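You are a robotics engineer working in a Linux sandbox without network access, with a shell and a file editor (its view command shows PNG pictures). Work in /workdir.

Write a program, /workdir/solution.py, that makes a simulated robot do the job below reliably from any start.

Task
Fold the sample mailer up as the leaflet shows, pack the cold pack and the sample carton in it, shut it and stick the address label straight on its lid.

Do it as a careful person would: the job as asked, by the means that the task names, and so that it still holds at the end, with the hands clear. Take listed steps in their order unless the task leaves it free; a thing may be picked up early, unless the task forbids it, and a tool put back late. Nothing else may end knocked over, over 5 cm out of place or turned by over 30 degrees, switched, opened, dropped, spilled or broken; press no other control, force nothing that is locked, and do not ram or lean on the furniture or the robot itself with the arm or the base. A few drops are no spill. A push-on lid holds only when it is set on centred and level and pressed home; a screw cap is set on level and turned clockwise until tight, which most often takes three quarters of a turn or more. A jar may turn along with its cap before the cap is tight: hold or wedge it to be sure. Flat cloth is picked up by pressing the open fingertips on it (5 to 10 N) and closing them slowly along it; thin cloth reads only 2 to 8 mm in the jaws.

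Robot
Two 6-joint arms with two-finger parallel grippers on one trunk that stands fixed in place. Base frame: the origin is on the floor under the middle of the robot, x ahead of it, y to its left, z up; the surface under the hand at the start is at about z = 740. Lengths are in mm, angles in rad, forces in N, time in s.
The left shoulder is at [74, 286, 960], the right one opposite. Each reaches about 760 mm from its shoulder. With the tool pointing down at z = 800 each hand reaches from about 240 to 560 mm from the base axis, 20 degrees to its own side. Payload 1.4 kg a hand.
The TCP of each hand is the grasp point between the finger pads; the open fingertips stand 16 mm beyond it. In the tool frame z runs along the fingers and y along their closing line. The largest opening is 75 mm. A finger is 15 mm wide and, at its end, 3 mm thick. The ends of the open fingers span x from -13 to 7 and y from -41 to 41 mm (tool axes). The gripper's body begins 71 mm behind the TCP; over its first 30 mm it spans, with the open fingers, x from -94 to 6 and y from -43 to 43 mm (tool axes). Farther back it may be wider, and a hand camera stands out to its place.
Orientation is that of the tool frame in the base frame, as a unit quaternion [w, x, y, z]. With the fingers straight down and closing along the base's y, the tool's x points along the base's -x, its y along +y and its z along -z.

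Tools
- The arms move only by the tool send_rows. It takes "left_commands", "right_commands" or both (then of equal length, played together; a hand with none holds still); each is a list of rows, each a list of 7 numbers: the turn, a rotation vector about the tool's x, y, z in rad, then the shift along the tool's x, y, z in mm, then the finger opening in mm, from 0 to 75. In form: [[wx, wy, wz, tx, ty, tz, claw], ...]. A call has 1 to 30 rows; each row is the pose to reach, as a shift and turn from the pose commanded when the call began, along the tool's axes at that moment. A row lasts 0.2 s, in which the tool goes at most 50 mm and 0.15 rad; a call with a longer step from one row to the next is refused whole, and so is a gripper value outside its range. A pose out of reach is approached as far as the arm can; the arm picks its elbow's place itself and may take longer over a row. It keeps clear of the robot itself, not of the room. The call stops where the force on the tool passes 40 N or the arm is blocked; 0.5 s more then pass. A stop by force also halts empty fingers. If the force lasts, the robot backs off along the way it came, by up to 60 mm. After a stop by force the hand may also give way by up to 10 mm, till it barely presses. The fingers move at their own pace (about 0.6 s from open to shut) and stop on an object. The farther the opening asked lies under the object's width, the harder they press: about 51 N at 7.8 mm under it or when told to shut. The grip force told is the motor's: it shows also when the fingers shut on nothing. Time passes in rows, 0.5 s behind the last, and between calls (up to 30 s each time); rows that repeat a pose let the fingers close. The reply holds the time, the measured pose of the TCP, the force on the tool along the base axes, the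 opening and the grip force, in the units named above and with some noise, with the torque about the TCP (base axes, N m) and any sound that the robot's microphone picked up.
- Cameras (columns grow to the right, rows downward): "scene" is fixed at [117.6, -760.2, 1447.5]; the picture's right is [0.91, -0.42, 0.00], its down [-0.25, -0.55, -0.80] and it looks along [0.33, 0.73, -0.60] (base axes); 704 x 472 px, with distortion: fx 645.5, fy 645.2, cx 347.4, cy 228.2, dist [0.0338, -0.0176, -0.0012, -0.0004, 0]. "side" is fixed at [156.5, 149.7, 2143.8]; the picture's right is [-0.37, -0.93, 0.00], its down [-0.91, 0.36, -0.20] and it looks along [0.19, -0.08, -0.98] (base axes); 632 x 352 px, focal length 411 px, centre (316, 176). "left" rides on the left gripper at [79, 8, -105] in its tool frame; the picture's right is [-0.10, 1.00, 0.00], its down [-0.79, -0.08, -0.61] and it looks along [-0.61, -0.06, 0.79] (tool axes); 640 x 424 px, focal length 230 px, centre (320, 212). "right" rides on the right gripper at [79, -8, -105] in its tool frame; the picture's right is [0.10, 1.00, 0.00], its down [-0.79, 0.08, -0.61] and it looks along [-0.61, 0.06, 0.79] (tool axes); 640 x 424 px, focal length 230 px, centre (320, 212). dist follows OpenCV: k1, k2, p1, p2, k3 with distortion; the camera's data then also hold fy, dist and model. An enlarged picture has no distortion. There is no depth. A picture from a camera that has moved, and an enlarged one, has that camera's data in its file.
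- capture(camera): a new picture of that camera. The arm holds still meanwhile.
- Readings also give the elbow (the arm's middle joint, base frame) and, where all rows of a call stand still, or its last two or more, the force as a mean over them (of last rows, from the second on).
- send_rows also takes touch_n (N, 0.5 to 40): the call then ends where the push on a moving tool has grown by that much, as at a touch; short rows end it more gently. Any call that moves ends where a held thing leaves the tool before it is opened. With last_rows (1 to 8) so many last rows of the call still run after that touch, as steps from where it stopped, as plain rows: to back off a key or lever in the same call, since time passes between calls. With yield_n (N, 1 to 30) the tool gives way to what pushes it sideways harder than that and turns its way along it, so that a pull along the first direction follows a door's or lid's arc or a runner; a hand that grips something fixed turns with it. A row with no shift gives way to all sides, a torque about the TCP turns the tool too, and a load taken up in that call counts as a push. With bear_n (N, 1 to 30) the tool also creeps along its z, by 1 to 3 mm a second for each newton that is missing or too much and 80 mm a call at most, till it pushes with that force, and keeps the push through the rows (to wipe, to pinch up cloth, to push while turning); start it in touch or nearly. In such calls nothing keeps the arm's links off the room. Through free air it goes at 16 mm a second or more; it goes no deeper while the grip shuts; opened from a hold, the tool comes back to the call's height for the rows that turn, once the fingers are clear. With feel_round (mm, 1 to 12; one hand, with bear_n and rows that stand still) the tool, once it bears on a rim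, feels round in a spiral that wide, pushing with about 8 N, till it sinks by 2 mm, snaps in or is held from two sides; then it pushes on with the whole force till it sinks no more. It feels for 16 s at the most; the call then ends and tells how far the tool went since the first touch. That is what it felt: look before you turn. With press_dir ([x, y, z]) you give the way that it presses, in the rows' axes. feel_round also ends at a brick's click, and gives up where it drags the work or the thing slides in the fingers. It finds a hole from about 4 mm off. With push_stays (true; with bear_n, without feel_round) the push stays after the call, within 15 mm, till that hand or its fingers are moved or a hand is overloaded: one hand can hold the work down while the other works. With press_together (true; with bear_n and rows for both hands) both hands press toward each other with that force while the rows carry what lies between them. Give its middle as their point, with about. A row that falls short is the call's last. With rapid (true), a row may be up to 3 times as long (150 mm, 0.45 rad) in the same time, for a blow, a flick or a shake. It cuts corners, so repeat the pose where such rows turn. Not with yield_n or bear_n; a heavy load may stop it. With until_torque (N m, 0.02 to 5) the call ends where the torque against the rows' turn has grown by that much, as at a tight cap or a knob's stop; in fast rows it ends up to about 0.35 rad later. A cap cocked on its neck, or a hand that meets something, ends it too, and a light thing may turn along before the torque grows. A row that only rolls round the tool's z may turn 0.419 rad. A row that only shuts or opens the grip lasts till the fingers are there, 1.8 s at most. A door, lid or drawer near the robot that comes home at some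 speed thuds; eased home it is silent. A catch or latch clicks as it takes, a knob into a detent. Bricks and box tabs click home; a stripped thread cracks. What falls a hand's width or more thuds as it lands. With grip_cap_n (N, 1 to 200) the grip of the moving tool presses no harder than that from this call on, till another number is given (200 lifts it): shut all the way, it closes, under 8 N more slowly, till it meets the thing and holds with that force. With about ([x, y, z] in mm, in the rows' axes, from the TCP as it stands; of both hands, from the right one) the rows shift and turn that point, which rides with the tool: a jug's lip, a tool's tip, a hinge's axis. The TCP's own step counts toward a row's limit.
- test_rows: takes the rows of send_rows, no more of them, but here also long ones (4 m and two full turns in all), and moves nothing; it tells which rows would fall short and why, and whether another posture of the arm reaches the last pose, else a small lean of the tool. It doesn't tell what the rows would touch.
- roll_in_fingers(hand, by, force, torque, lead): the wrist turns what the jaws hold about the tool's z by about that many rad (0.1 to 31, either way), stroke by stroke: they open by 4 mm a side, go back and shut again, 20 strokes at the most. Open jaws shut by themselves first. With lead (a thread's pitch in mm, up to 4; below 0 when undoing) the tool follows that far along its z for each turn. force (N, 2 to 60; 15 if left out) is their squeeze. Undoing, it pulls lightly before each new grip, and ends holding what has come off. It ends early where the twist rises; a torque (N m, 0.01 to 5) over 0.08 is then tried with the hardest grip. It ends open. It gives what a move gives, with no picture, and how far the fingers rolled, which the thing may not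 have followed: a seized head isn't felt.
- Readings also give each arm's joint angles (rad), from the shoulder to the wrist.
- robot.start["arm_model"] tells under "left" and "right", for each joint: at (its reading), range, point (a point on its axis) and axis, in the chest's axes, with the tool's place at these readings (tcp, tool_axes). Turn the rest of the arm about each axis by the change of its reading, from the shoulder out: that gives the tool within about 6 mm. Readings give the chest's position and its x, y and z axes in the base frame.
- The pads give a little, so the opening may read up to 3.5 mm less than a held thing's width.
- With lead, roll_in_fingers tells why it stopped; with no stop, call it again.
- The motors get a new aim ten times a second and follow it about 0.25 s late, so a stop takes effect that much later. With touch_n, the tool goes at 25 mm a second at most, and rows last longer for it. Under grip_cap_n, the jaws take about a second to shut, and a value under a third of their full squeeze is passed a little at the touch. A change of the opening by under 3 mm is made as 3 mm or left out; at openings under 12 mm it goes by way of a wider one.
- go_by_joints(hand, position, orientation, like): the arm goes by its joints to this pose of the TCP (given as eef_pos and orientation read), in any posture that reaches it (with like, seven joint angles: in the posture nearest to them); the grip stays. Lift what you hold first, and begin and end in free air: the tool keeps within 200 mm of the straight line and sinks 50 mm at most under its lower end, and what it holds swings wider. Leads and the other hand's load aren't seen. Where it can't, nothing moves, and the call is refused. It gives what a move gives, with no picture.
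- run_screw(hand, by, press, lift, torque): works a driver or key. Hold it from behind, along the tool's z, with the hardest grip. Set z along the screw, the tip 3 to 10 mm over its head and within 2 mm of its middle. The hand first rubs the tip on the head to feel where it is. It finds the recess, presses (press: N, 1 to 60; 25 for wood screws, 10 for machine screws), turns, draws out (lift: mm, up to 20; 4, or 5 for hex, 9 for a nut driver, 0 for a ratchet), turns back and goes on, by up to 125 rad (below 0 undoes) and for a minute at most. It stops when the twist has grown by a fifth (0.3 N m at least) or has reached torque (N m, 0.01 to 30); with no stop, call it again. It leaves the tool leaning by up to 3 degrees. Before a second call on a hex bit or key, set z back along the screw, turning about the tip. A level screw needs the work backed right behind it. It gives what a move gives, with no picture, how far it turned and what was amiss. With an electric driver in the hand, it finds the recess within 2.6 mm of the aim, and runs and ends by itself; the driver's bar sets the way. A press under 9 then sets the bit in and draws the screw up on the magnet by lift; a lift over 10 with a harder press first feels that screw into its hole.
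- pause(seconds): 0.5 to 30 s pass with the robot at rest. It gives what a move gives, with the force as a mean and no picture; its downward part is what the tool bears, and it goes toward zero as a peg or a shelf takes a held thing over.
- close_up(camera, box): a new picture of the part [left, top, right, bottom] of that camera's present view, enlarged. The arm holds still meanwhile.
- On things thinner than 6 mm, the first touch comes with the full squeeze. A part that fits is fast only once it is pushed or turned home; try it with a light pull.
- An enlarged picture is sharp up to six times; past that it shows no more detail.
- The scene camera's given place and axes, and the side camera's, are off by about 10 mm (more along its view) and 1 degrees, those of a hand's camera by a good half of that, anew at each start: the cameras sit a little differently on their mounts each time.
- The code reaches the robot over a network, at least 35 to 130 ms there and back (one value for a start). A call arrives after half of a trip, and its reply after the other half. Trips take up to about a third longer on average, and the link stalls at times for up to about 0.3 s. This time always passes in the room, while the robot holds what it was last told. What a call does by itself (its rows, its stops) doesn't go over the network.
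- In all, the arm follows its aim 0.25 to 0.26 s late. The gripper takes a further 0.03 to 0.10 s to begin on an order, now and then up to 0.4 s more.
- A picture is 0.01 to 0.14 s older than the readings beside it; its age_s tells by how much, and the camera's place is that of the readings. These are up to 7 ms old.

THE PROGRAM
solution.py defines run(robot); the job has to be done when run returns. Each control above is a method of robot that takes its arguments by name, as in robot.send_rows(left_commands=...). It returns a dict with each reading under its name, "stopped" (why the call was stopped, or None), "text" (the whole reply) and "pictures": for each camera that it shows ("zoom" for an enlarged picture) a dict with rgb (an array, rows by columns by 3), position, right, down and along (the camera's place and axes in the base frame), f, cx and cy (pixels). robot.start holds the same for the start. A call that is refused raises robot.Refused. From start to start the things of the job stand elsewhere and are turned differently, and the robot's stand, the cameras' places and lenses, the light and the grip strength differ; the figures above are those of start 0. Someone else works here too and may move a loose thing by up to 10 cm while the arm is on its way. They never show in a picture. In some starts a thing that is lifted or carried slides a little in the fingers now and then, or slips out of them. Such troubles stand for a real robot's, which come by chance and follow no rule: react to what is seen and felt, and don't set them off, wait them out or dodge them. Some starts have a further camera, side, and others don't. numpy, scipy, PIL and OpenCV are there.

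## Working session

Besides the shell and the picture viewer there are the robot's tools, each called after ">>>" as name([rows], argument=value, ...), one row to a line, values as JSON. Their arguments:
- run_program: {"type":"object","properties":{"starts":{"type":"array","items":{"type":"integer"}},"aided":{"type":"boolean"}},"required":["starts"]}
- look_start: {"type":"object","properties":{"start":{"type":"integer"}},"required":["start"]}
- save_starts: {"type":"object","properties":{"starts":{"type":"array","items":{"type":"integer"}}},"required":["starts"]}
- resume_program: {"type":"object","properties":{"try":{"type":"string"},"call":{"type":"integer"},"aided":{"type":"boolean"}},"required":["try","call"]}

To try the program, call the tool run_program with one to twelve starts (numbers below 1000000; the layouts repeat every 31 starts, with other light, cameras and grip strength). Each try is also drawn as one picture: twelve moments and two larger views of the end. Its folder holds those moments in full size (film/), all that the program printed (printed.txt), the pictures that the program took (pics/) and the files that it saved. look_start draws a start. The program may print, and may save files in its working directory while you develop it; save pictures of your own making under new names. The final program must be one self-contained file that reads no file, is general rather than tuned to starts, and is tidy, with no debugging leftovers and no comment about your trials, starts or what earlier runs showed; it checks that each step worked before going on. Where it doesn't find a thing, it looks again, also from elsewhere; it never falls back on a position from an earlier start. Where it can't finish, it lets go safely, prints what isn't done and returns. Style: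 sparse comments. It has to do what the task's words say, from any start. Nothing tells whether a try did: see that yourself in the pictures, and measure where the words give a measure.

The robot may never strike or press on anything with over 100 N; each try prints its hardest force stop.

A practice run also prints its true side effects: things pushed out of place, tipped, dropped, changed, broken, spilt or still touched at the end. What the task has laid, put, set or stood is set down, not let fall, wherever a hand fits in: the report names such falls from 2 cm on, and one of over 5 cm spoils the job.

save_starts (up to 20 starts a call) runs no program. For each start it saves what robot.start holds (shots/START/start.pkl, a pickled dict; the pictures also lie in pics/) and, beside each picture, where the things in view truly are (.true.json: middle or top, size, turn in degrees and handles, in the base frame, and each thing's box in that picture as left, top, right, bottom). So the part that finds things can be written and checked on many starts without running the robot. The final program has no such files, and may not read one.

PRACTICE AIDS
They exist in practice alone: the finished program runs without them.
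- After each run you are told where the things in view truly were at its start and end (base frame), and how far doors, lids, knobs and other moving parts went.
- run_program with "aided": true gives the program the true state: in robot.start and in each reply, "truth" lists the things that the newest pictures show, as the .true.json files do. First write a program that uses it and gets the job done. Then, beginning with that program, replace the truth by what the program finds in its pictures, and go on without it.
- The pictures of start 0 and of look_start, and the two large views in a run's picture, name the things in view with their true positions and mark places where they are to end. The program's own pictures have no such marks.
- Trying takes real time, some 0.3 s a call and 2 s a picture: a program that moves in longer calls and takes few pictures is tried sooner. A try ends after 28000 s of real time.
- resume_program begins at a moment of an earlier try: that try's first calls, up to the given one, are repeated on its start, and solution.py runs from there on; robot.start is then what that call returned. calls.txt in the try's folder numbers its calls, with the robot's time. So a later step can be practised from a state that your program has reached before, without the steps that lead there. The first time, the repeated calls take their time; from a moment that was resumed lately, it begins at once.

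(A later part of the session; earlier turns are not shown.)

```bash
cd /workdir; cat src/e_fit.py src/f_room.py src/f_way.py
```

```text
# ---------------------------------------------------------------- finding the partly folded mailer

CREASES = list(PANELS)[1:]


def lineage(panel):
    return [] if panel is None else [panel] + lineage(PANELS[panel][0])


def panel_rim(outline):
    """Points on an outline, each with its outward direction."""
    P, D = edge_points([outline], 5)
    return P, np.c_[D[:, 1], -D[:, 0]] * np.sign(cv2.contourArea(np.float32(outline), True))


RIMS = [panel_rim(outline) for *_, outline in PANELS.values()]
CHARTS = [cv2.fillPoly(np.zeros((640, 640), np.uint8), [np.int32(np.round((outline + 320) * 16))], 1, shift=4) for *_, outline in PANELS.values()]
MOVES = np.array([[crease in lineage(panel) for crease in CREASES] for panel in PANELS])


class Outlines:
    """The edges of the mailer's panels that a picture should show, and what it does show across them."""

    def __init__(self, view):
        rgb = cv2.GaussianBlur(view.rgb.astype(np.float32), (0, 0), 0.8)
        self.view, self.red, self.tint = view, rgb[..., 0].copy(), rgb[..., 0] - rgb[..., 2]
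        self.card, self.open = view.mask("card"), view.open()

    def expect(self, frames):
        """The edges' points, the directions across them, their panels, and which of them have no card behind."""
        eye, parts = self.view.pose[:3, 3], []
        for k, (F, (P, N)) in enumerate(zip(frames, RIMS)):
            e = tf(inv(F), eye)
            facing = np.sum((e[:2] - P) * N, 1) > 0
            X, side = np.c_[P, CARD * (facing != (e[2] > CARD / 2))], np.c_[N, 0 * facing]
            across = np.cross(X - e, np.c_[-N[:, 1], N[:, 0], 0 * facing])
            across /= np.linalg.norm(across, axis=1)[:, None]
            across *= np.sign(np.sum(across * (side + (0, 0, 1) * (X[:, 2:] - CARD / 2)), 1))[:, None]
            parts.append((tf(F, X), across @ F[:3, :3].T, np.full(len(P), k)))
        X, N, panel = map(np.concatenate, zip(*parts))
        shown = sample(self.open, self.view.project(X)) > 0.99
        X, N, panel = X[shown], N[shown], panel[shown]
        probes, behind = np.stack([X, X + 3 * N]), []
        for F, chart in zip(frames, CHARTS):
            e, ray = tf(inv(F), eye), (probes - eye) @ F[:3, :3]
            t = (CARD / 2 - e[2]) / (ray[..., 2] + 1e-9)
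            cell = np.clip(e[:2] + t[..., None] * ray[..., :2] + 320.5, 0, 639).astype(int)
            behind.append(np.where((t > 0) & (chart[cell[..., 1], cell[..., 0]] > 0), (t - 1) * np.linalg.norm(ray, axis=-1), np.inf))
        behind = np.array(behind)
        behind[panel, :, np.arange(len(X))] = np.inf
        depth, ground = behind[:, 1].min(0), behind[:, 1].argmin(0)
        normals = np.array([F[:3, 2] for F in frames])
        marked = (depth > 10) | (abs(np.sum(normals[panel] * normals[ground], 1)) < 0.85)
        kept = (behind[:, 0].min(0) > -4) & (depth > -5) & marked
        return X[kept], N[kept], panel[kept], np.isinf(depth[kept])

    def find(self, X, N, outer, reach):
        """For each point, how far across its edge the picture has one, and how clear that is (0 to 1)."""
        s = np.arange(-reach - 3, reach + 3.01, 0.5)
        u = self.view.project(X)
        pixels = u[:, None] + (self.view.project(X + N) - u)[:, None] * s[:, None]
        red, tint, card, free = (sample(image, pixels) for image in (self.red, self.tint, self.card, self.open))
        s, rows = s[6:-6], np.arange(len(X))
        silhouette = (tint[:, 4:-8] - tint[:, 8:-4]) * card[:, :-12] * (1 - card[:, 12:]) / (0.4 * tint.max(1, keepdims=True) + 8)
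        shading = abs(red[:, 4:-8] - red[:, 8:-4]) * card[:, :-12] / (0.3 * red.max(1, keepdims=True) + 8)
        drop = np.where(outer[:, None], silhouette, shading) * (free[:, 12:] > 0.99)
        k = np.clip(np.argmax(drop * (1 - 0.4 * abs(s) / reach), 1), 1, len(s) - 2)
        before, peak, after = drop[rows, k - 1], drop[rows, k], drop[rows, k + 1]
        offset = s[k] + 0.25 * np.clip((before - after) / np.minimum(before - 2 * peak + after, -1e-3), -2, 2)
        return offset, np.clip(1.5 * peak - 0.2, 0, 1) * np.where(outer, 1, 0.6)


def frames_of(M, angles):
    return [M @ frame(panel, angles) for panel in PANELS]


def mailer_points(M, angles):
    """Points on the rims and in the middles of all panels."""
    flat_points = [np.vstack([P[::3], P.mean(0)]) for P, _ in RIMS]
    return np.vstack([tf(F, np.c_[P, 0 * P[:, 0]]) for F, P in zip(frames_of(M, angles), flat_points)])


def search_place(pictures, M, angles, reach, turn):
    """The place near M at which the silhouette fits the card's colour best."""
    steps = np.arange(-reach, reach + 1, 5.0)
    shifts = np.array([(x, y, 0) for x in steps for y in steps])
    edges, options = [], []
    for picture in pictures:
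        X, N, _, outer = picture.expect(frames_of(M, angles))
        every = slice(None, None, 1 + int(outer.sum() / 120))
        if outer.any():
            edges.append((picture, tf(inv(M), np.stack([X - 4 * N, X + 4 * N])[:, outer][:, every])))
    for yaw in np.arange(-turn, turn + 1, 3.0):
        T, scores = M @ pose(rz(yaw)), -np.linalg.norm(shifts, axis=1) / 50 - abs(yaw) / 20
        for picture, probes in edges:
            inside, outside = sample(picture.card, picture.view.project(tf(T, probes)[:, None] + shifts[:, None]))
            scores = scores + np.sum(inside * (1 - outside), 1)
        options.append((scores.max(), shift(*shifts[scores.argmax()]) @ T))
    return best(options)[1]


def search_angle(pictures, M, angles, crease):
    """The angle of a crease at which the edges that move with it are seen best."""
    tried, scores = angles.get(crease, 0) + np.arange(-100, 101, 3.0), []
    tried = tried[(tried > -25) & (tried < 150)]
    for angle in tried:
        frames, score = frames_of(M, {**angles, crease: angle}), -abs(angle - angles.get(crease, 0)) / 25
        for picture in pictures:
            X, N, panel, outer = picture.expect(frames)
            own = MOVES[panel, CREASES.index(crease)]
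            if own.any():
                score += np.sum(picture.find(X[own], N[own], outer[own], 2)[1] - np.where(outer[own], 0.35, 0.17))
        scores.append(score)
    return tried[np.argmax(scores)]


def refine(pictures, M, angles, spreads, reaches):
    """Fits place and angles to the edges; also gives the share of the silhouette that then lies on one."""
    start, count = vec(*[angles.get(c, 0) for c in CREASES]), len(CREASES)
    stiffness = np.r_[1e-4, 1e-4, 1e-3, 1 / spreads ** 2, np.full(3 * len(pictures), 1.0)]
    x = np.zeros(len(stiffness))
    for reach in reaches:
        now = flat(*(M[:2, 3] + x[:2]), yaw_of(M) + x[2])
        frames = frames_of(now, dict(zip(CREASES, start + x[3:3 + count])))
        pivots = np.array([tf(F, (*p, CARD / 2)) for F, (_, p, _, _) in zip(frames, PANELS.values())])[1:]
        axes = np.array([F[:3, :3] @ (d[1], -d[0], 0) for F, (_, _, d, _) in zip(frames, PANELS.values())])[1:]
        rows = []
        for k, picture in enumerate(pictures):
            X, N, panel, outer = picture.expect(frames)
            if len(X):
                own = slice(3 + count + 3 * k, 6 + count + 3 * k)
                J = np.zeros((len(X), len(x)))
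                J[:, :2], J[:, own] = N[:, :2], N
                J[:, 2] = np.radians(np.cross(X - now[:3, 3], N)[:, 2])
                J[:, 3:3 + count] = np.radians(np.sum(np.cross(X[:, None] - pivots, N[:, None]) * axes, -1)) * MOVES[panel]
                rows.append((J, *picture.find(X + x[own], N, outer, reach), outer))
        if not rows:
            return M, angles, 0
        J, offset, clear, outer = map(np.concatenate, zip(*rows))
        step = np.zeros(len(x))
        for softness in (0.6, 0.35, 0.25, 0.25):
            w = 0.3 * clear / (1 + ((offset - J @ step) / (softness * reach + 0.3)) ** 2) ** 2
            step = np.linalg.solve(J.T @ (J * w[:, None]) + np.diag(stiffness), J.T @ (w * offset) - stiffness * x)
        x = x + step
    share = np.sum(outer & (clear > 0.2) & (abs(offset - J @ step) < 1.5)) / (outer.sum() + 20)
    return flat(*(M[:2, 3] + x[:2]), yaw_of(M) + x[2]), dict(zip(CREASES, start + x[3:3 + count])), share


def fit_mailer(views, M, angles, loose, far=False):
    """The mailer's place, its angles with the loose ones found anew, and how well they fit (0 to 1)."""
    pictures = [Outlines(view) for view in views]
    if angles["back"] > 20 and angles["left outer"] < 45:
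        loose = {"front", "back", *loose}
    spreads = vec(*[15 if crease in loose else 5 for crease in CREASES])
    M = search_place(pictures, M, angles, *((125, 36) if far else (30, 9)))
    M, rough, _ = refine(pictures, M, angles, spreads, (8, 6, 4))
    for crease in sorted(loose, key=lambda c: (len(lineage(c)), c)):
        rough[crease] = search_angle(pictures, M, {**rough, crease: angles[crease]}, crease)
    M, fitted, share = refine(pictures, M, {**angles, **{c: rough[c] for c in loose}}, spreads, (8, 6, 4, 3, 2, 2))
    return M, {**angles, **{c: fitted[c] for c in loose}}, share


# ---------------------------------------------------------------- the room

class Block:
    """An upright box on the table: its pose, its half sizes, its height."""

    def __init__(self, place, half, height):
        self.place, self.half, self.height = place, vec(*half), height

    def beside(self, P):
        """Level distances of points from it, negative inside."""
        d = abs((P[..., :2] - self.place[:2, 3]) @ self.place[:2, :2]) - self.half
        return np.linalg.norm(np.maximum(d, 0), axis=-1) + np.minimum(d.max(-1), 0)

    def solid(self):
        return solid(self.place, (*-self.half, -100), (*self.half, self.height))


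class Room:
    """What the hands and the blank have to keep clear of."""

    def __init__(self):
        self.blocks = {"feeder": Block(flat(500, -340, 0), (270, 280), 80), "leaflet": Block(flat(800, 0, 0), (160, 500), 260)}
        self.edge, self.overhang, self.under = flat(250, 0, 0), [], None

    def inland(self, P):
        return (P - self.edge[:2, 3]) @ self.edge[:2, 0]

    def solids(self, but=None):
        return TRUNK + self.overhang + [block.solid() for name, block in self.blocks.items() if name != but]


# ---------------------------------------------------------------- pushing the flat blank

CENTRE, SPREAD = vec(0, 58), 150.0
# Seats for a fingertip in the outline: the place, the open side, how far off it a push may point.
SEATS = [((0, -117), -90, 55), ((0, 298), 90, 10)] + [
    ((s * x, y), 90 + s * (side - 90), cone) for s in (-1, 1) for (x, y), side, cone in (
        ((147, -66), -45, 55), ((147, 66), 45, 55), ((103, 126), 20, 80), ((80, 238), 35, 45), ((200, -60), -90, 10),
        ((200, 60), 90, 10), ((226, 0), 0, 10), ((79, 262), 0, 10), ((138, 192), 0, 10), ((70, -127), -90, 10))]
RIM = edge_points([OUTLINE], 22, 4)[0]


def carried(states, points):
    """Points of the blank for states (x, y, yaw in rad)."""
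    c, s = np.cos(states[..., 2:]), np.sin(states[..., 2:])
    return np.stack([states[..., :1] + c * points[..., 0] - s * points[..., 1],
                     states[..., 1:2] + s * points[..., 0] + c * points[..., 1]], -1)


def strokes():
    """Every push: its seat, the seat's open side, and the blank's path in its own frame."""
    seats, sides, paths = [], [], []
    for point, side, cone in SEATS:
        for off in np.linspace(-cone, cone, 3 + 2 * int(cone / 20)):
            f, r = rz(side + 180 + off)[:2, 0], np.subtract(point, CENTRE)
            w = (r[0] * f[1] - r[1] * f[0]) / SPREAD ** 2 + 1e-7
            pole = CENTRE + vec(-f[1], f[0]) / w
            speed = abs(w) * np.linalg.norm(point - pole)
            for length in (10, 20, 35, 60, 100, 160, 240)[:7 if cone > 10 else 5]:
                a = np.linspace(0, 1, 7) * length * w / speed
                turned = carried(np.c_[0 * a, 0 * a, a], pole[None])[:, 0]
                seats.append(point), sides.append(rz(side)[:2, 0]), paths.append(np.c_[pole - turned, a])
    return np.array(seats, float), np.array(sides), np.array(paths)


def plan_strokes(room, M, goal, depth=5, width=30):
    """First strokes of the best ways found to push the blank from M to goal, the best one first."""
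    seats, sides, paths = strokes()
    target = vec(*tf(goal, (*CENTRE, 0))[:2], np.radians(yaw_of(goal)))

    def crowding(states):
        rim = carried(states, RIM)
        total = np.maximum(0, 55 - room.inland(carried(states, CENTRE[None])[..., 0, :])) / 10
        for block in room.blocks.values():
            total = total + np.maximum(0, 14 - block.beside(rim).min(-1)) / (10 if block.height > 40 else 25)
        return total

    def remainder(states):
        away = np.linalg.norm(carried(states, CENTRE[None])[..., 0, :] - target[:2], axis=-1)
        off = np.hypot(away, 150 * wrap(states[..., 2] - target[2], 2 * np.pi))
        return off / 60 + 1.5 * np.clip((off - 6) / 10, 0, 1)

    states, spent, first = vec(*M[:2, 3], np.radians(yaw_of(M)))[None], np.zeros(1), None
    least = np.full(len(paths), np.inf)
    for _ in range(depth):
        ways = np.concatenate([carried(states[:, None], paths[None, ..., :2]), (states[:, None, None, 2] + paths[..., 2])[..., None]], -1)
        tips = np.concatenate([carried(ways[:, :, 0], (seats + 24 * sides)[None, :, None]),
                               carried(ways[:, :, ::2], seats[None, :, None, None])[..., 0, :]], 2)
        reach = np.min([np.maximum(abs(np.linalg.norm(tips - shoulder(h)[:2], axis=-1) - 380).max(-1), 110) for h in HANDS], 0)
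        fit = (reach < 190) & (room.inland(tips).min(-1) > 14) & (tips[..., 0].min(-1) > 228)
        for block in room.blocks.values():
            fit &= block.beside(tips).min(-1) > (50 if block.height > 40 else 24)
        node, stroke = np.nonzero(fit)
        ends = ways[node, stroke, -1]
        cost = spent[node] + 0.6 + (reach[node, stroke] - 110) / 200
        kept = np.argsort(cost + remainder(ends))[:25 * width]
        node, stroke, ends, cost = node[kept], stroke[kept], ends[kept], cost[kept]
        cost += np.maximum(0, crowding(ways[node, stroke, 2::2]).max(-1) - 0.9 * crowding(states)[node])
        origin = stroke if first is None else first[node]
        np.minimum.at(least, origin, cost + remainder(ends))
        order = np.argsort(cost + remainder(ends))
        cells = np.round(ends[order] / (25, 25, 0.15))
        kept = order[np.sort(np.unique(cells, axis=0, return_index=True)[1])[:width]]
        states, spent, first = ends[kept], cost[kept], origin[kept]
    return [(seats[k], sides[k], paths[k]) for k in np.argsort(least)[:12] if np.isfinite(least[k])]


def reaching(hand, point, roll):
    """A tip pose at a point near the table, leaning outward as far as its distance asks."""
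    d = point[:2] - shoulder(hand)[:2]
    return tool(point, np.degrees(np.arctan2(d[1], d[0])), np.clip((np.linalg.norm(d) - 370) / 5, 0, 42), roll)


def stroke_poses(room, M, seat, side, path):
    """The hand that suits a stroke best and its poses: above, down, seated, along. None if neither can."""
    points = [(*(seat + 24 * side), 70), (*(seat + 24 * side), -1)] + [(*p, -1) for p in carried(path, seat[None])[:, 0]]
    options = []
    for hand in HANDS:
        for roll in range(-90, 91, 30):
            poses = [reaching(hand, p, roll) @ shift(3 * abs(roll) / 90, 0, 0) for p in tf(M, points)]
            if inverse(hand, poses[1]) is not None:
                options.append((ease(hand, poses, room.solids(), hull(0)) - abs(roll) / 900 - np.linalg.norm(poses[4][:3, 3] - shoulder(hand)) / 2000, hand, poses))
    return max((o for o in options if o[0] > -0.15), key=lambda o: o[0], default=(0, None, None))[1:]


def overlook(solids, hand, point, height=130):
    """A pose from which the hand's camera sees the point well, or None where there is no room for one."""
    d = point[:2] - shoulder(hand)[:2]
    options = [(-9, None)]
    for pitch in range(0, 46, 9):
        for turn in (0, -25, 25, -50, 50):
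            T = tool((0, 0, 0), np.degrees(np.arctan2(d[1], d[0])) + turn, pitch)
            C = T @ camera_mount(hand)
            gaze = C[:3, 2] - 0.25 * C[:3, 1]
            T[:3, 3] = point + vec(0, 0, height) - (C[:3, 3] - gaze * (height + C[2, 3]) / gaze[2]) * (1, 1, 0)
            if margin(hand, T) > 0.05 and distances(body(hand, inverse(hand, T), hull(60)), solids) > 25:
                options.append((ease(hand, [T], solids, hull(60)) - pitch / 150 - abs(turn) / 200, T))
    return best(options)[1]


# ---------------------------------------------------------------- ways through free air

def solid(T, low, high):
    """A box between two corners in the frame T: the inverse of its middle's pose, and its half sizes."""
    low, high = vec(*low), vec(*high)
    return inv(T @ shift(*(low + high) / 2)), abs(high - low) / 2


BEAM = solid(np.eye(4), (-75, -436, 805), (170, 436, 865))
TRUNK = [(BEAM[0], BEAM[1] + 11)] + [solid(shift(*shoulder(hand)), (-62, -62, -100), (62, 62, 50)) for hand in HANDS]
TABLETOP = solid(np.eye(4), (0, -900, 600), (1200, 900, TABLE))


def mailer_solids(M, angles):
    panels = [solid(M @ frame(name, angles), (*outline.min(0), 0), (*outline.max(0), CARD)) for name, (*_, outline) in PANELS.items()]
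    return panels + [solid(M, (-88, -59, 0), (88, 59, 63))] if angles["lid"] > 80 else panels


def body(hand, q, points):
    """Points of the tip frame, and some on the wrist and forearm, in the base frame."""
    frames = links(hand, q)[0]
    wrist = [(x, y, z) for x in (230, 325) for y in (-38, 38) for z in (220, 290, 360)]
    forearm = [(x, y, z) for x in range(50, 250, 45) for y in (-35, 35) for z in (290, 360)]
    return np.vstack([tf(frames[-1] @ pose(DOWN, (221, 0, 67.7)), points), tf(frames[3], wrist), tf(frames[2], forearm)])


def distances(points, solids):
    """For each cloud of points, its least distance from the boxes, negative inside."""
    least = np.full(points.shape[:-2], np.inf)
    for F, half in solids:
        d = abs(tf(F, points)) - half
        least = np.minimum(least, (np.linalg.norm(np.maximum(d, 0), axis=-1) + np.minimum(d.max(-1), 0)).min(-1))
    return least


def ease(hand, poses, solids, points):
    """1 where the joints, the arm and these points of the hand have ample room in all poses, under 0 where they have none."""
    joints = (min(margin(hand, T) for T in poses) - 0.05) / 0.3
    if joints < 0:
        return joints
    return min(1, joints, distances(np.array([body(hand, inverse(hand, T), points) for T in poses]), solids).min() / 25)


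def cheapest_way(hand, A, B, vias, clearance):
    """The postures on the best way from A over the vias to B, and what its tight spots cost."""
    nodes = np.array([posture(hand, A), posture(hand, B)] + [inverse(hand, T) for T in vias if margin(hand, T) > 0.08])
    room = clearance(nodes)
    kept = np.r_[0, 1, 2 + np.flatnonzero(room[2:] > min(20, room[:2].min() + 5))]
    nodes, room = nodes[kept], np.minimum(room[kept], 28)
    tips = np.array([forward(hand, q)[:3, 3] for q in nodes])
    length = np.maximum(np.linalg.norm(tips - tips[:, None], axis=-1), 250 * abs(nodes - nodes[:, None]).max(-1)) + 30
    tight = np.full(length.shape, np.nan)

    def tightness(i, j):
        count = int(length[i, j] / 18) + 2
        for s in np.linspace(0, 1, count)[count // 2 % 4::4], np.linspace(0, 1, count):
            wanted = np.minimum(28, 0.15 * length[i, j] * np.minimum(s, 1 - s) + np.where(s < 0.5, room[i], room[j]) - 3)
            total = 3 * count * np.mean(np.maximum(0, wanted - clearance(nodes[i] + np.outer(s, nodes[j] - nodes[i]))) ** 2)
            if total > 4000:
                break
        return total

    while True:
        before = dijkstra(length + np.nan_to_num(tight), indices=0, return_predecessors=True)[1]
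        way = [1]
        while way[0] != 0:
            way.insert(0, before[way[0]])
        fresh = [(i, j) for i, j in zip(way, way[1:]) if np.isnan(tight[i, j])]
        if not fresh:
            return nodes[way[1:]], tight[way[:-1], way[1:]].sum()
        i, j = fresh[0]
        tight[i, j] = tight[j, i] = tightness(i, j)


def plan_way(hand, A, B, solids, gap, load=None):
    """Poses to swing through from A to B that leave room to the solids, B the last."""
    points = hull(gap) if load is None else np.vstack([hull(gap), load])
    rng, nodes = np.random.default_rng(1), []
    near = [park(hand)] + [shift(dx, 0, dz) @ backed(T, back) for T in (A, B) for dx, dz, back in (
        (0, 0, 40), (0, 0, 90), (0, 40, 0), (0, 100, 0), (0, 180, 0), (-70, 40, 0), (0, 60, 60))]
    for count, spread in ((60, 80), (90, 120)):
        vias = [shift(*rng.normal((-20, 60 * SIDE[hand], 70), spread)) @ between(A, B, rng.uniform()) for _ in range(count)]
        nodes, tight = cheapest_way(hand, A, B, near + vias + [forward(hand, q) for q in nodes[:-1]],
                                    lambda postures: distances(np.array([body(hand, q, points) for q in postures]), solids))
        if tight < 500:
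            break
    return [forward(hand, q) for q in nodes]
```

```bash
cd /workdir; cat src/g_bench.py
```

```text
# ---------------------------------------------------------------- working on the mailer

# N mm a degree that the creases take while they spring.
STIFF = {"front": 5.5, "back": 5.5, "lid": 4.7, "tuck": 4.4, "ear": 1.7, "outer": 3.5, "top": 3.5, "inner": 3.5, "wing": 3.2}
FINGER = np.array([(x, s * (3 + 0.2 * d), -d) for d in range(0, 50, 2) for s in (-1, 1) for x in (7, 0, -8 - 0.2 * d)], float)


def insisting(failure, tries=3):
    """Makes a step that tells whether it has worked be repeated until it has."""
    def wrap_step(step):
        @functools.wraps(step)
        def repeated(*args):
            for _ in range(tries):
                with contextlib.suppress(Miss):
                    if step(*args):
                        return
            raise Trouble(failure)
        return repeated
    return wrap_step


def other(hand):
    return HANDS[hand == "left"]


def hinged(y, angle):
    return about((0, y, 0), rx(angle))


def against(panel, angles, x, y, *attitude):
    """The pose in which the shut fingers touch the panel's outer face at this place."""
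    T = tool(spot(panel, angles, x, y, 0), *attitude)
    F = frame(panel, angles)
    points, outline = tf(inv(F) @ T, FINGER), PANELS[panel][3].astype(np.float32)
    depth = max([z for x, y, z in points if cv2.pointPolygonTest(outline, (x, y), False) >= 0], default=0)
    return shift(*(-depth * F[:3, 2])) @ T


class Bench:
    """Moves given in the mailer's frame for the left hand; the right hand makes their mirror image."""

    def __init__(self, robot):
        self.rig, self.room = Rig(robot), Room()
        self.M, self.angles = None, dict.fromkeys(CREASES, 0.0)
        self.survey, self.things = Survey(self.rig), {}
        self.stages, self.sites, self.swept, self.stage = None, None, None, 0
        self.watching, self.pull, self.fetching = set(), 2.0, False

    def moment(self, crease, angle):
        """What it takes to bend a crease this far from where it rests."""
        return STIFF[crease.split()[-1]] * max(0, min(angle - self.angles[crease], 0.443 * angle + 5))

    def bent(self, crease, angle):
        """Notes the set that a crease keeps after being bent this far."""
        self.angles[crease] = max(self.angles[crease], 0.557 * (angle - 9))

    def axes(self, hand):
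        return self.M[:3, :3] * (SIDE[hand], 1, 1)

    def place(self, hand, T):
        return self.M @ for_hand(hand, T)

    def tip(self, hand):
        return for_hand(hand, inv(self.M) @ self.rig.tip(hand))

    def goal(self, hand):
        return for_hand(hand, inv(self.M) @ self.rig.arms[hand].goal)

    def gap(self, hand):
        return self.rig.arms[hand].gap

    def pinches(self, hand):
        """Whether the shut fingers have card between them."""
        return self.rig.arms[hand].claw == 0 and 1 < self.gap(hand) < 12

    def do(self, hand, legs, free=False, braced=False, **options):
        """Follows legs; when braced, the other hand pushes back as it holds the mailer."""
        legs = [(None if T is None else self.place(hand, T), step, self.axes(hand) @ force, claw, hold)
                for T, step, force, claw, hold in legs]
        return self.rig.follow(hand, legs, free, other(hand) if braced else None, **options)

    def solids(self, hand, but=None):
        """All that this hand has to keep clear of."""
        return [TABLETOP] + self.room.solids(but) + mailer_solids(self.M, self.angles) + self.rig.arms[other(hand)].solids()

    def carry(self, hand, T, load=None, claw=None):
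        """Takes the hand through free air to a pose given in the base frame; tells whether it has got there."""
        arm, idle, self.watching = self.rig.arms[hand], self.watching - {hand}, set()
        for watcher in idle:
            self.travel(watcher, park(watcher))
        if arm.astray:
            with contextlib.suppress(self.rig.robot.Refused):
                self.rig.jump(hand, arm.goal)
        arm.trim, gap = np.zeros(6), round(max(arm.gap, claw or 0))
        way = plan_way(hand, arm.goal, T, self.solids(hand), gap, load)
        done = self.rig.follow(hand, [to(P, 0, claw=claw) for P in way] + [to()], free=True)
        if abs(arm.command - arm.q).max() > 0.07:
            arm.goal, arm.astray, done = arm.true(), True, False
        return done

    def travel(self, hand, T, claw=None):
        there = max(apart(T, self.rig.arms[hand].goal)) < 0.01 and claw in (None, self.rig.arms[hand].claw)
        if not (there or self.carry(hand, T, claw=claw) or self.carry(hand, T, claw=claw)):
            raise Trouble(f"the {hand} hand was stopped on its way")

    def held(self):
        return any(arm.force.any() or self.pinches(hand) for hand, arm in self.rig.arms.items())

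    def lies_still(self):
        """Whether the cameras, as they now stand, show the mailer where it was."""
        M, _, share = fit_mailer(self.pictures(35), self.M, self.angles, ())
        distance, turn = apart(M, self.M)
        return share > 0.52 and distance < 5 and turn < 0.045

    def approach(self, hand, claw, start, *legs):
        """Travels to a pose in the mailer's frame, makes sure that the mailer is still there, and goes on in free air."""
        for last in (False, True):
            if not self.held():
                fetch(self, 35)
            self.travel(hand, self.place(hand, start), claw)
            if last or self.held() or self.lies_still():
                break
            self.look([hand])
        if not self.do(hand, legs, free=True) or apart(self.tip(hand), self.goal(hand))[0] > 12:
            self.do(hand, [to(leg[0], 12) for leg in legs[-2::-1] if leg[0] is not None] + [to(start, 15)])
            self.look([hand])
            raise Miss(f"something is in the {hand} hand's way")

    def eased(self, hand):
        """Legs that take the push off."""
        return [to(force=self.axes(hand).T @ self.rig.arms[hand].force * 0.4), to()]

    def hold(self, hand, T, force):
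        """Sets the shut fingers down at T and bears on it; where they slip off, they come down farther in."""
        self.lift_off(hand)
        for _ in range(3):
            with contextlib.suppress(Miss):
                self.approach(hand, 0, raised(T, 45), to(raised(T, 12), 20, hold=1))
                self.rig.settle(hand, 2)
                borne = self.do(hand, [to(T, 4), to(force=-force / 2 * UP), to(force=-force * UP, hold=1)])
                sunk = T[2, 3] - self.tip(hand)[2, 3]
                if borne and sunk < 18:
                    return sunk
                self.do(hand, [to(self.tip(hand)), to(raised(self.tip(hand), sunk + 30), 12)])
                T = shift(2.5, 0, 0) @ T
        raise Trouble("the mailer could not be held down")

    def lift_off(self, hand, height=30):
        if self.rig.arms[hand].force.any():
            self.do(hand, self.eased(hand) + [to(raised(self.goal(hand), height), 12)])

    def let_go(self, hand, claw=30, distance=75):
        self.do(hand, self.eased(hand) + [to(claw=claw, hold=3), to(backed(self.goal(hand), distance), 12)], grip_cap_n=200)

    def sweep(self, hand, stages, step=5):
        """Follows stages of (pose, panel axes, push in those axes), adding what the push falls short."""
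        extra = np.zeros(3)
        for stage in stages:
            self.do(hand, [to(T, step, R @ (push + extra)) for T, R, push in stage], braced=True)
            _, R, push = stage[-1]
            short = R.T @ self.axes(hand).T @ self.rig.shortfall(hand)
            extra = np.clip(extra + 0.8 * short, (-2, -2, -0.6 * push[2]), (2, 2, 2 + 0.6 * push[2]))

    def next_stage(self):
        self.stage += 1

    def off_site(self, within):
        distance, turn = apart(self.M, self.sites[self.stage])
        return max(distance, 180 * turn) > within

    def shove(self, hand, press=12):
        """Takes the mailer to its site with the hand that grips it; tells whether the hand still has it."""
        site = self.sites[self.stage]
        for _ in range(2):
            if self.off_site(9) and self.pinches(hand):
                self.travel(other(hand), park(other(hand)))
                grip = pose(self.goal(hand)[:3, :3], self.tip(hand)[:3, 3])
                there = for_hand(hand, inv(self.M) @ site @ for_hand(hand, grip))
                self.do(hand, self.eased(hand) + [to(raised(grip, 5), 3), to(raised(there, 5), 7, hold=1)])
                self.M = site if self.pinches(hand) else between(self.M, site, 0.5)
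                if self.pinches(hand):
                    self.rig.settle(hand, 2)
                    self.do(hand, [to(grip, 3, hold=1), to(force=-press * UP, hold=1)])
                    self.look([other(hand)])
        return self.pinches(hand)

    def move_on(self, hand, take, press=12):
        """Brings the mailer to the site of the next stage. Where it slips from the hand, it is taken anew."""
        self.next_stage()
        for _ in range(3):
            if self.shove(hand, press):
                return self.do(hand, [to(force=-press * UP, hold=1)])
            self.let_go(hand, 38)
            self.look(HANDS, "front")
            take(self, hand)
        raise Trouble("the mailer slips from the fingers")

    def lookout(self, hand, headings=(15, 30, 0, 45)):
        """Takes the hand to where its camera sees the mailer from the side and above."""
        options = [(0.1, park(hand))]
        for k, heading in enumerate(headings):
            for back, height in ((105, 215), (140, 200), (70, 250), (200, 190)):
                T = self.place(hand, shift(0, 20, 0) @ pose(rz(heading)) @ tool((-back, 0, height), 0, 22))
                options.append((ease(hand, [T], self.solids(hand), hull(60)) - k / 30 - abs(back - 105) / 700, T))
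        T, watching, self.watching = best(options)[1], self.watching, set()
        if apart(T, self.rig.arms[hand].goal)[0] > 30:
            self.carry(hand, T, claw=60)
        self.watching = watching | {hand}

    def pictures(self, room, loose=()):
        shapes = [mailer_points(self.M, angles) for angles in (self.angles, {**self.angles, **{c: 0 for c in loose if c == "lid"}})]
        points = np.vstack([np.vstack(shapes) + d for d in room * np.vstack([np.eye(3), -np.eye(3)[:2]])])
        return [view for view in (self.rig.zoom(name, points) for name in (*HANDS, *self.rig.mounts)) if view]

    def look(self, hands, *loose):
        """Finds the mailer's place and angles anew; the hands named are free to go and look.

        With no hand free, unclear pictures leave all as it was expected.
        """
        for far, headings in ((False, (15, 30, 0, 45)), (True, (15, 30, 0, 45)), (True, (60, 75, 45))):
            for hand in hands:
                self.lookout(hand, headings)
            M, angles, share = fit_mailer(self.pictures(130 if far else 35, loose), self.M, self.angles, loose, far)
            if share > 0.52:
                self.M, self.angles = M, angles
            if share > 0.52 or not hands:
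                return
        raise Trouble("the mailer does not lie as expected")


class StandIn:
    """A rig that moves nothing, on which all goes well, and which notes the poses asked of it."""

    def __init__(self):
        self.arms, self.poses, self.heard = {hand: Arm(hand) for hand in HANDS}, [], ""
        for hand, arm in self.arms.items():
            arm.goal = park(hand)

    def follow(self, hand, legs, *_, **__):
        arm = self.arms[hand]
        for T, _, force, claw, _ in legs:
            arm.goal, arm.claw = arm.goal if T is None else T, arm.claw if claw is None else claw
            arm.force, arm.gap, self.heard = force, max(arm.claw, CARD), "click"
            if not any(h == hand and max(apart(P, arm.goal) * vec(1, 100)) < 14 for h, P, _ in self.poses):
                self.poses.append((hand, arm.goal, round(arm.claw)))
        return True

    def tip(self, hand):
        return self.arms[hand].goal

    def shortfall(self, hand):
        return np.zeros(3)

    def settle(self, *_):
        pass

    def wait(self, _):
        pass


class Rehearsal(Bench):
    """Goes through the folding without the robot, to learn the poses of each stage and the room that it takes."""

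    def __init__(self, steps):
        self.rig, self.M, self.angles, self.stage = StandIn(), np.eye(4), dict.fromkeys(CREASES, 0.0), 0
        self.stages, self.fetching = [(self.rig.poses, mailer_points(self.M, self.angles))], False
        for step in steps:
            step(self)

    def next_stage(self):
        self.rig.poses = [(hand, arm.goal, round(arm.claw)) for hand, arm in self.rig.arms.items() if arm.force.any()]
        self.stages.append((self.rig.poses, mailer_points(self.M, self.angles)))

    def off_site(self, _):
        return False

    def shove(self, *_):
        return True

    def lies_still(self):
        return True

    def travel(self, hand, T, claw=None):
        self.rig.follow(hand, [to(T, claw=claw)])

    def lookout(self, *_):
        pass

    def look(self, *_):
        pass
```

```bash
cd /workdir; cat src/h_setup.py
```

```text
# ---------------------------------------------------------------- making ready

LABEL, GOODS = "address label", ("cold pack", "sample carton")


def calibrate(b, count):
    """Measures arms and cameras on the blank where it lies; tells whether it has lain still meanwhile."""
    b.survey.moved(b.M)
    b.survey.add_fixed()
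    for hand in HANDS:
        b.survey.tour(hand, count, b.solids(hand))
        b.travel(hand, park(hand))
    b.survey.add_fixed()
    if not b.survey.solve():
        return False
    b.M = b.survey.blank()
    return True


def views_of_table(b):
    views = [b.rig.look(name) for name in b.rig.mounts]
    for hand in HANDS:
        b.travel(hand, aimed((300, 130 * SIDE[hand], 910), -75 * SIDE[hand], 10), 60)
        views.append(b.rig.look(hand))
        b.travel(hand, park(hand))
    return views


@insisting("the flat mailer could not be found")
def find_mailer(b):
    b.M = search_blank(b.rig.lenses.values() if b.M is None else views_of_table(b))[1]
    return calibrate(b, 6)


def note(b, name, T):
    _, length, width, height = THINGS[name]
    place = flat(*T[:2, 3], wrap(yaw_of(T) + 90, 180) - 90)
    b.things[name] = raised(place, height)
    if name == LABEL:
        b.room.blocks["feeder"] = Block(place @ shift(0, 61, 0), (60, 59), height)
        b.room.overhang = [solid(b.things[name], (-47, -24, -3), (47, 22, 3))]
        b.room.under = solid(b.things[name], (-47, -24, -height), (47, 22, 0))
    else:
        b.room.blocks[name] = Block(place, (length / 2, width / 2), 2 * height)


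def likely_places(b, hand, name, views):
    """Where to look for a thing: where it was last seen, round that, where other pictures show it, then all over."""
    if name in b.things:
        last = b.things[name][:2, 3]
        yield from (last + out * unit(last - shoulder(hand)[:2]) for out in (0, -80, 80))
        b.travel(hand, park(hand))
        views = [b.rig.look(camera) for camera in b.rig.mounts]
    yield from (T[:2, 3] for T in (sighting(view, name) for view in views) if T is not None)
    yield from (vec(x, y * SIDE[hand]) for y in (330, 500, 160, 0) for x in (300, 450, 600))


def find(b, name, views=()):
    """Finds a loose thing and measures its pose from close by."""
    hand = "right" if name == LABEL else "left"
    for place in likely_places(b, hand, name, views):
        for _ in range(3):
            above = overlook(b.solids(hand), hand, vec(*place, TABLE + THINGS[name][3]), 110)
            if above is None:
                break
            b.travel(hand, above, 60)
            T = sighting(b.rig.look(hand), name)
            if T is None:
                break
            if np.linalg.norm(T[:2, 3] - place) < 45:
                return note(b, name, T)
            place = T[:2, 3]
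    raise Trouble(f"the {name} could not be found")


def survey_room(b):
    for hand in HANDS:
        b.rig.jump(hand, park(hand))
    find_mailer(b)
    views = views_of_table(b)
    clear, edge = find_leaflet(views)
    if clear > 0.15:
        b.room.blocks["leaflet"] = Block(edge @ shift(150, 0, 0), (150, 240), 260)
    clear, edge = find_table_edge(views)
    if clear > 0.1:
        b.room.edge = edge
    find(b, LABEL, views)
    b.travel("right", park("right"))
    for name in GOODS:
        find(b, name, views)


def rate_site(room, poses, mailer, M):
    """About 1 where the joints, the arms and the mailer all have ample room with the mailer at M, under 0 where not."""
    joints = (min(margin(hand, M @ T) for hand, T, _ in poses) - 0.05) / 0.25
    if joints < 0:
        return joints - 2
    arms = np.vstack([body(hand, inverse(hand, M @ T), hull(claw)) for hand, T, claw in poses])
    fixed = room.overhang + [block.solid() for name, block in room.blocks.items() if name not in GOODS]
    rates = np.minimum(1, [joints, distances(arms, fixed) / 28, distances(arms, TRUNK) / 25,
                           distances(mailer, fixed + [room.under]) / 18 + 0.2, room.inland(tf(M, (0, -85, 0))[:2]) / 20])
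    return rates.min() + rates.mean() / 3 - abs(yaw_of(M) + 90) / 200


def slid(mailer, before, after):
    return np.vstack([tf(between(before, after, s), mailer) for s in (0.33, 0.67, 1)])


def note_swept(b):
    """Notes what hands and mailer will sweep over near the table."""
    swept = []
    for (poses, mailer), before, site in zip(b.stages, b.sites[:1] + b.sites, b.sites):
        swept += [slid(mailer, before, site)] + [tf(site @ T, hull(claw)) for _, T, claw in poses]
    b.swept = np.vstack([points[points[:, 2] < TABLE + 32] for points in swept])


def best_site(rate):
    """The place that is rated highest, and its rating: a coarse search, then a climb from the best few."""
    grid = [flat(x, y, yaw) for x in range(350, 441, 30) for y in range(-60, 221, 40) for yaw in (-100, -90, -80)]
    tops = sorted(((rate(M), M) for M in grid), key=lambda option: -option[0])[:3]
    for size in (1, 1, 0.5, 0.5):
        steps = size * np.vstack([np.eye(3), -np.eye(3)]) * (15, 20, 6)
        tops = [best([(score, M)] + [(rate(P), P) for P in (flat(*(*M[:2, 3], yaw_of(M)) + step) for step in steps)]) for score, M in tops]
    return best(tops)


def choose_sites(b):
    """Finds the best place for each stage of the job."""
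    b.stages = Rehearsal([raise_walls, fold_ears, roll_sides, reach_inside, fold_flaps, shut_lid]).stages

    def rate(k, before, M):
        return rate_site(b.room, b.stages[k][0], slid(b.stages[k][1], before, M), M) - apart(before, M)[0] / 1500

    b.sites = 2 * [best_site(lambda M: min(rate(0, M, M), rate(1, M, M)) + 0.2 * np.clip(rate(2, M, M), 0, 1))[1]]
    for k in range(2, len(b.stages)):
        here = b.sites[-1]
        b.sites.append(best([(rate(k, here, here) + 0.1, here), best_site(lambda M: rate(k, here, M))])[1])
    note_swept(b)


GRIP = tool((3, 0, -6), 0, 29)


def grasp(b, T, solids):
    """How easy the better grasp of a thing at T is, and the thing's pose turned to suit it."""
    turned = [T @ pose(rz(flip)) for flip in (0, 180)]
    return best((ease("left", [P @ GRIP, raised(P @ GRIP, 60)], solids, hull(75, 24)), P) for P in turned)


def free_spot(b, name):
    """The best move of a thing, in a straight line over the table, to where it is out of the way and easy to grasp."""
    T, block = b.things[name], b.room.blocks[name]
    rim = np.pad(edge_points([rectangle(-1, 1, -1, 1) * block.half], 10)[0], ((0, 0), (0, 1)))
    others = [beside for key, beside in b.room.blocks.items() if key != name]
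    blank, options = mailer_points(b.M, b.angles), []
    for x in range(280, 640, 20):
        for y in np.arange(max(520, *(b.things[good][1, 3] for good in GOODS)), 180, -20):
            move = shift(x - T[0, 3], y - T[1, 3], 0)
            way = [Block(between(block.place, move @ block.place, s), block.half, 0) for s in np.linspace(0.2, 1, 9)]
            rims = np.array([tf(step.place, rim) for step in way])
            passing = min(*(beside.beside(rims).min() for beside in others), *(step.beside(blank).min() for step in way))
            room = min(beside.beside(rims[-1]).min() for beside in others)
            if b.room.inland(rims[-1, :, :2]).min() > 15:
                options.append((200 * min(0.6, grasp(b, move @ T, b.room.solids(name))[0]) + 6 * min(passing, 15) + 2 * min(room, 40)
                                + 5 * min(way[-1].beside(b.swept).min(), 30) - np.linalg.norm(move[:3, 3]) / 8, move))
    return best(options)[1]


def slide(b, name, move):
    """Slides a thing over the table with the fingertips on its top."""
    top = b.things[name][:3, 3] + THINGS[name][3] * UP
    poses = [reaching("left", top + s * move[:3, 3], 0) for s in np.linspace(0, 1, 5)]
    push = (0.35 * unit(move[:3, 3]) - UP) * (12 if name == "cold pack" else 6)
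    b.travel("left", raised(poses[0], 45), 0)
    b.rig.follow("left", [to(raised(poses[0], 10), 15, hold=2)], free=True)
    b.rig.follow("left", [to(poses[0], 4), to(force=push * UP, hold=1), *[to(P, 8, push) for P in poses[1:]],
                          to(force=-2 * UP), to(), to(raised(poses[-1], 40), 15)])
    note(b, name, move @ b.things[name])
    find(b, name)


def well_placed(b, name):
    return b.room.blocks[name].beside(b.swept).min() > 14 and grasp(b, b.things[name], b.room.solids(name))[0] > 0.25


def clear_goods(b):
    """Slides the goods out of the way of the folding, and to where the hand can take them."""
    for name in 3 * sorted(GOODS, key=lambda good: -b.things[good][1, 3]):
        if not well_placed(b, name):
            move = free_spot(b, name)
            if np.linalg.norm(move[:3, 3]) > 12:
                slide(b, name, move)


@insisting("the flat mailer was lost from sight")
def locate_blank(b, hand):
    above = overlook(b.solids(hand), hand, tf(b.M, (0, 30, 0)))
    b.travel(hand, park(hand) if above is None else above, 60)
    view = b.rig.look(hand)
    found = find_blank(view, b.M)
    b.M = levelled(view.pose @ found[0]) if found else search_blank(views_of_table(b))[1]
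    return found is not None


def drag(b, hand, poses):
    """Draws the fingertip along the table, pulling as hard as that takes."""
    for A, B in zip(poses, poses[1:]):
        way = unit((B - A)[:3, 3])
        for _ in range(4):
            b.rig.follow(hand, [to(B, 9, b.pull * way - 2.5 * UP)])
            b.pull = np.clip(b.pull + 0.8 * b.rig.shortfall(hand) @ way, 0.5, 8)
            if (B - b.rig.tip(hand))[:3, 3] @ way < (2 if B is poses[-1] else 8):
                break


def push_blank(b):
    """Makes the first stroke of the best way to the site."""
    for seat, side, path in plan_strokes(b.room, b.M, b.sites[1]):
        hand, poses = stroke_poses(b.room, b.M, seat, side, path)
        if hand:
            break
    else:
        raise Trouble("the flat mailer cannot be pushed into place")
    b.travel(other(hand), park(other(hand)))
    b.travel(hand, poses[0], 0)
    b.rig.follow(hand, [to(raised(poses[1], 14), 20), to(poses[1], 5)], free=True)
    b.M = b.M @ flat(*path[-1, :2], np.degrees(path[-1, 2]), 0)
    b.rig.follow(hand, [to(force=-3.5 * UP)])
    drag(b, hand, poses[1:])
    clear = shift(*8 * b.M[:3, :2] @ side) @ poses[-1]
    b.rig.follow(hand, [to(clear, 8), to(raised(clear, 60), 20)])
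    locate_blank(b, hand)


def on_site(b, within):
    distance, turn = apart(b.M, b.sites[1])
    return distance < within and 160 * turn < within


def push_to_site(b):
    locate_blank(b, "left")
    for within in range(10, 40, 2):
        if not on_site(b, within):
            push_blank(b)
    b.sites[0] = b.M


@insisting("the flat mailer does not come into place", 4)
def place_blank(b):
    clear_goods(b)
    push_to_site(b)
    if not on_site(b, 45):
        return False
    note_swept(b)
    for name in GOODS:
        find(b, name)
    clear_goods(b)
    b.travel("left", park("left"))
    return calibrate(b, 2) and on_site(b, 50)
```

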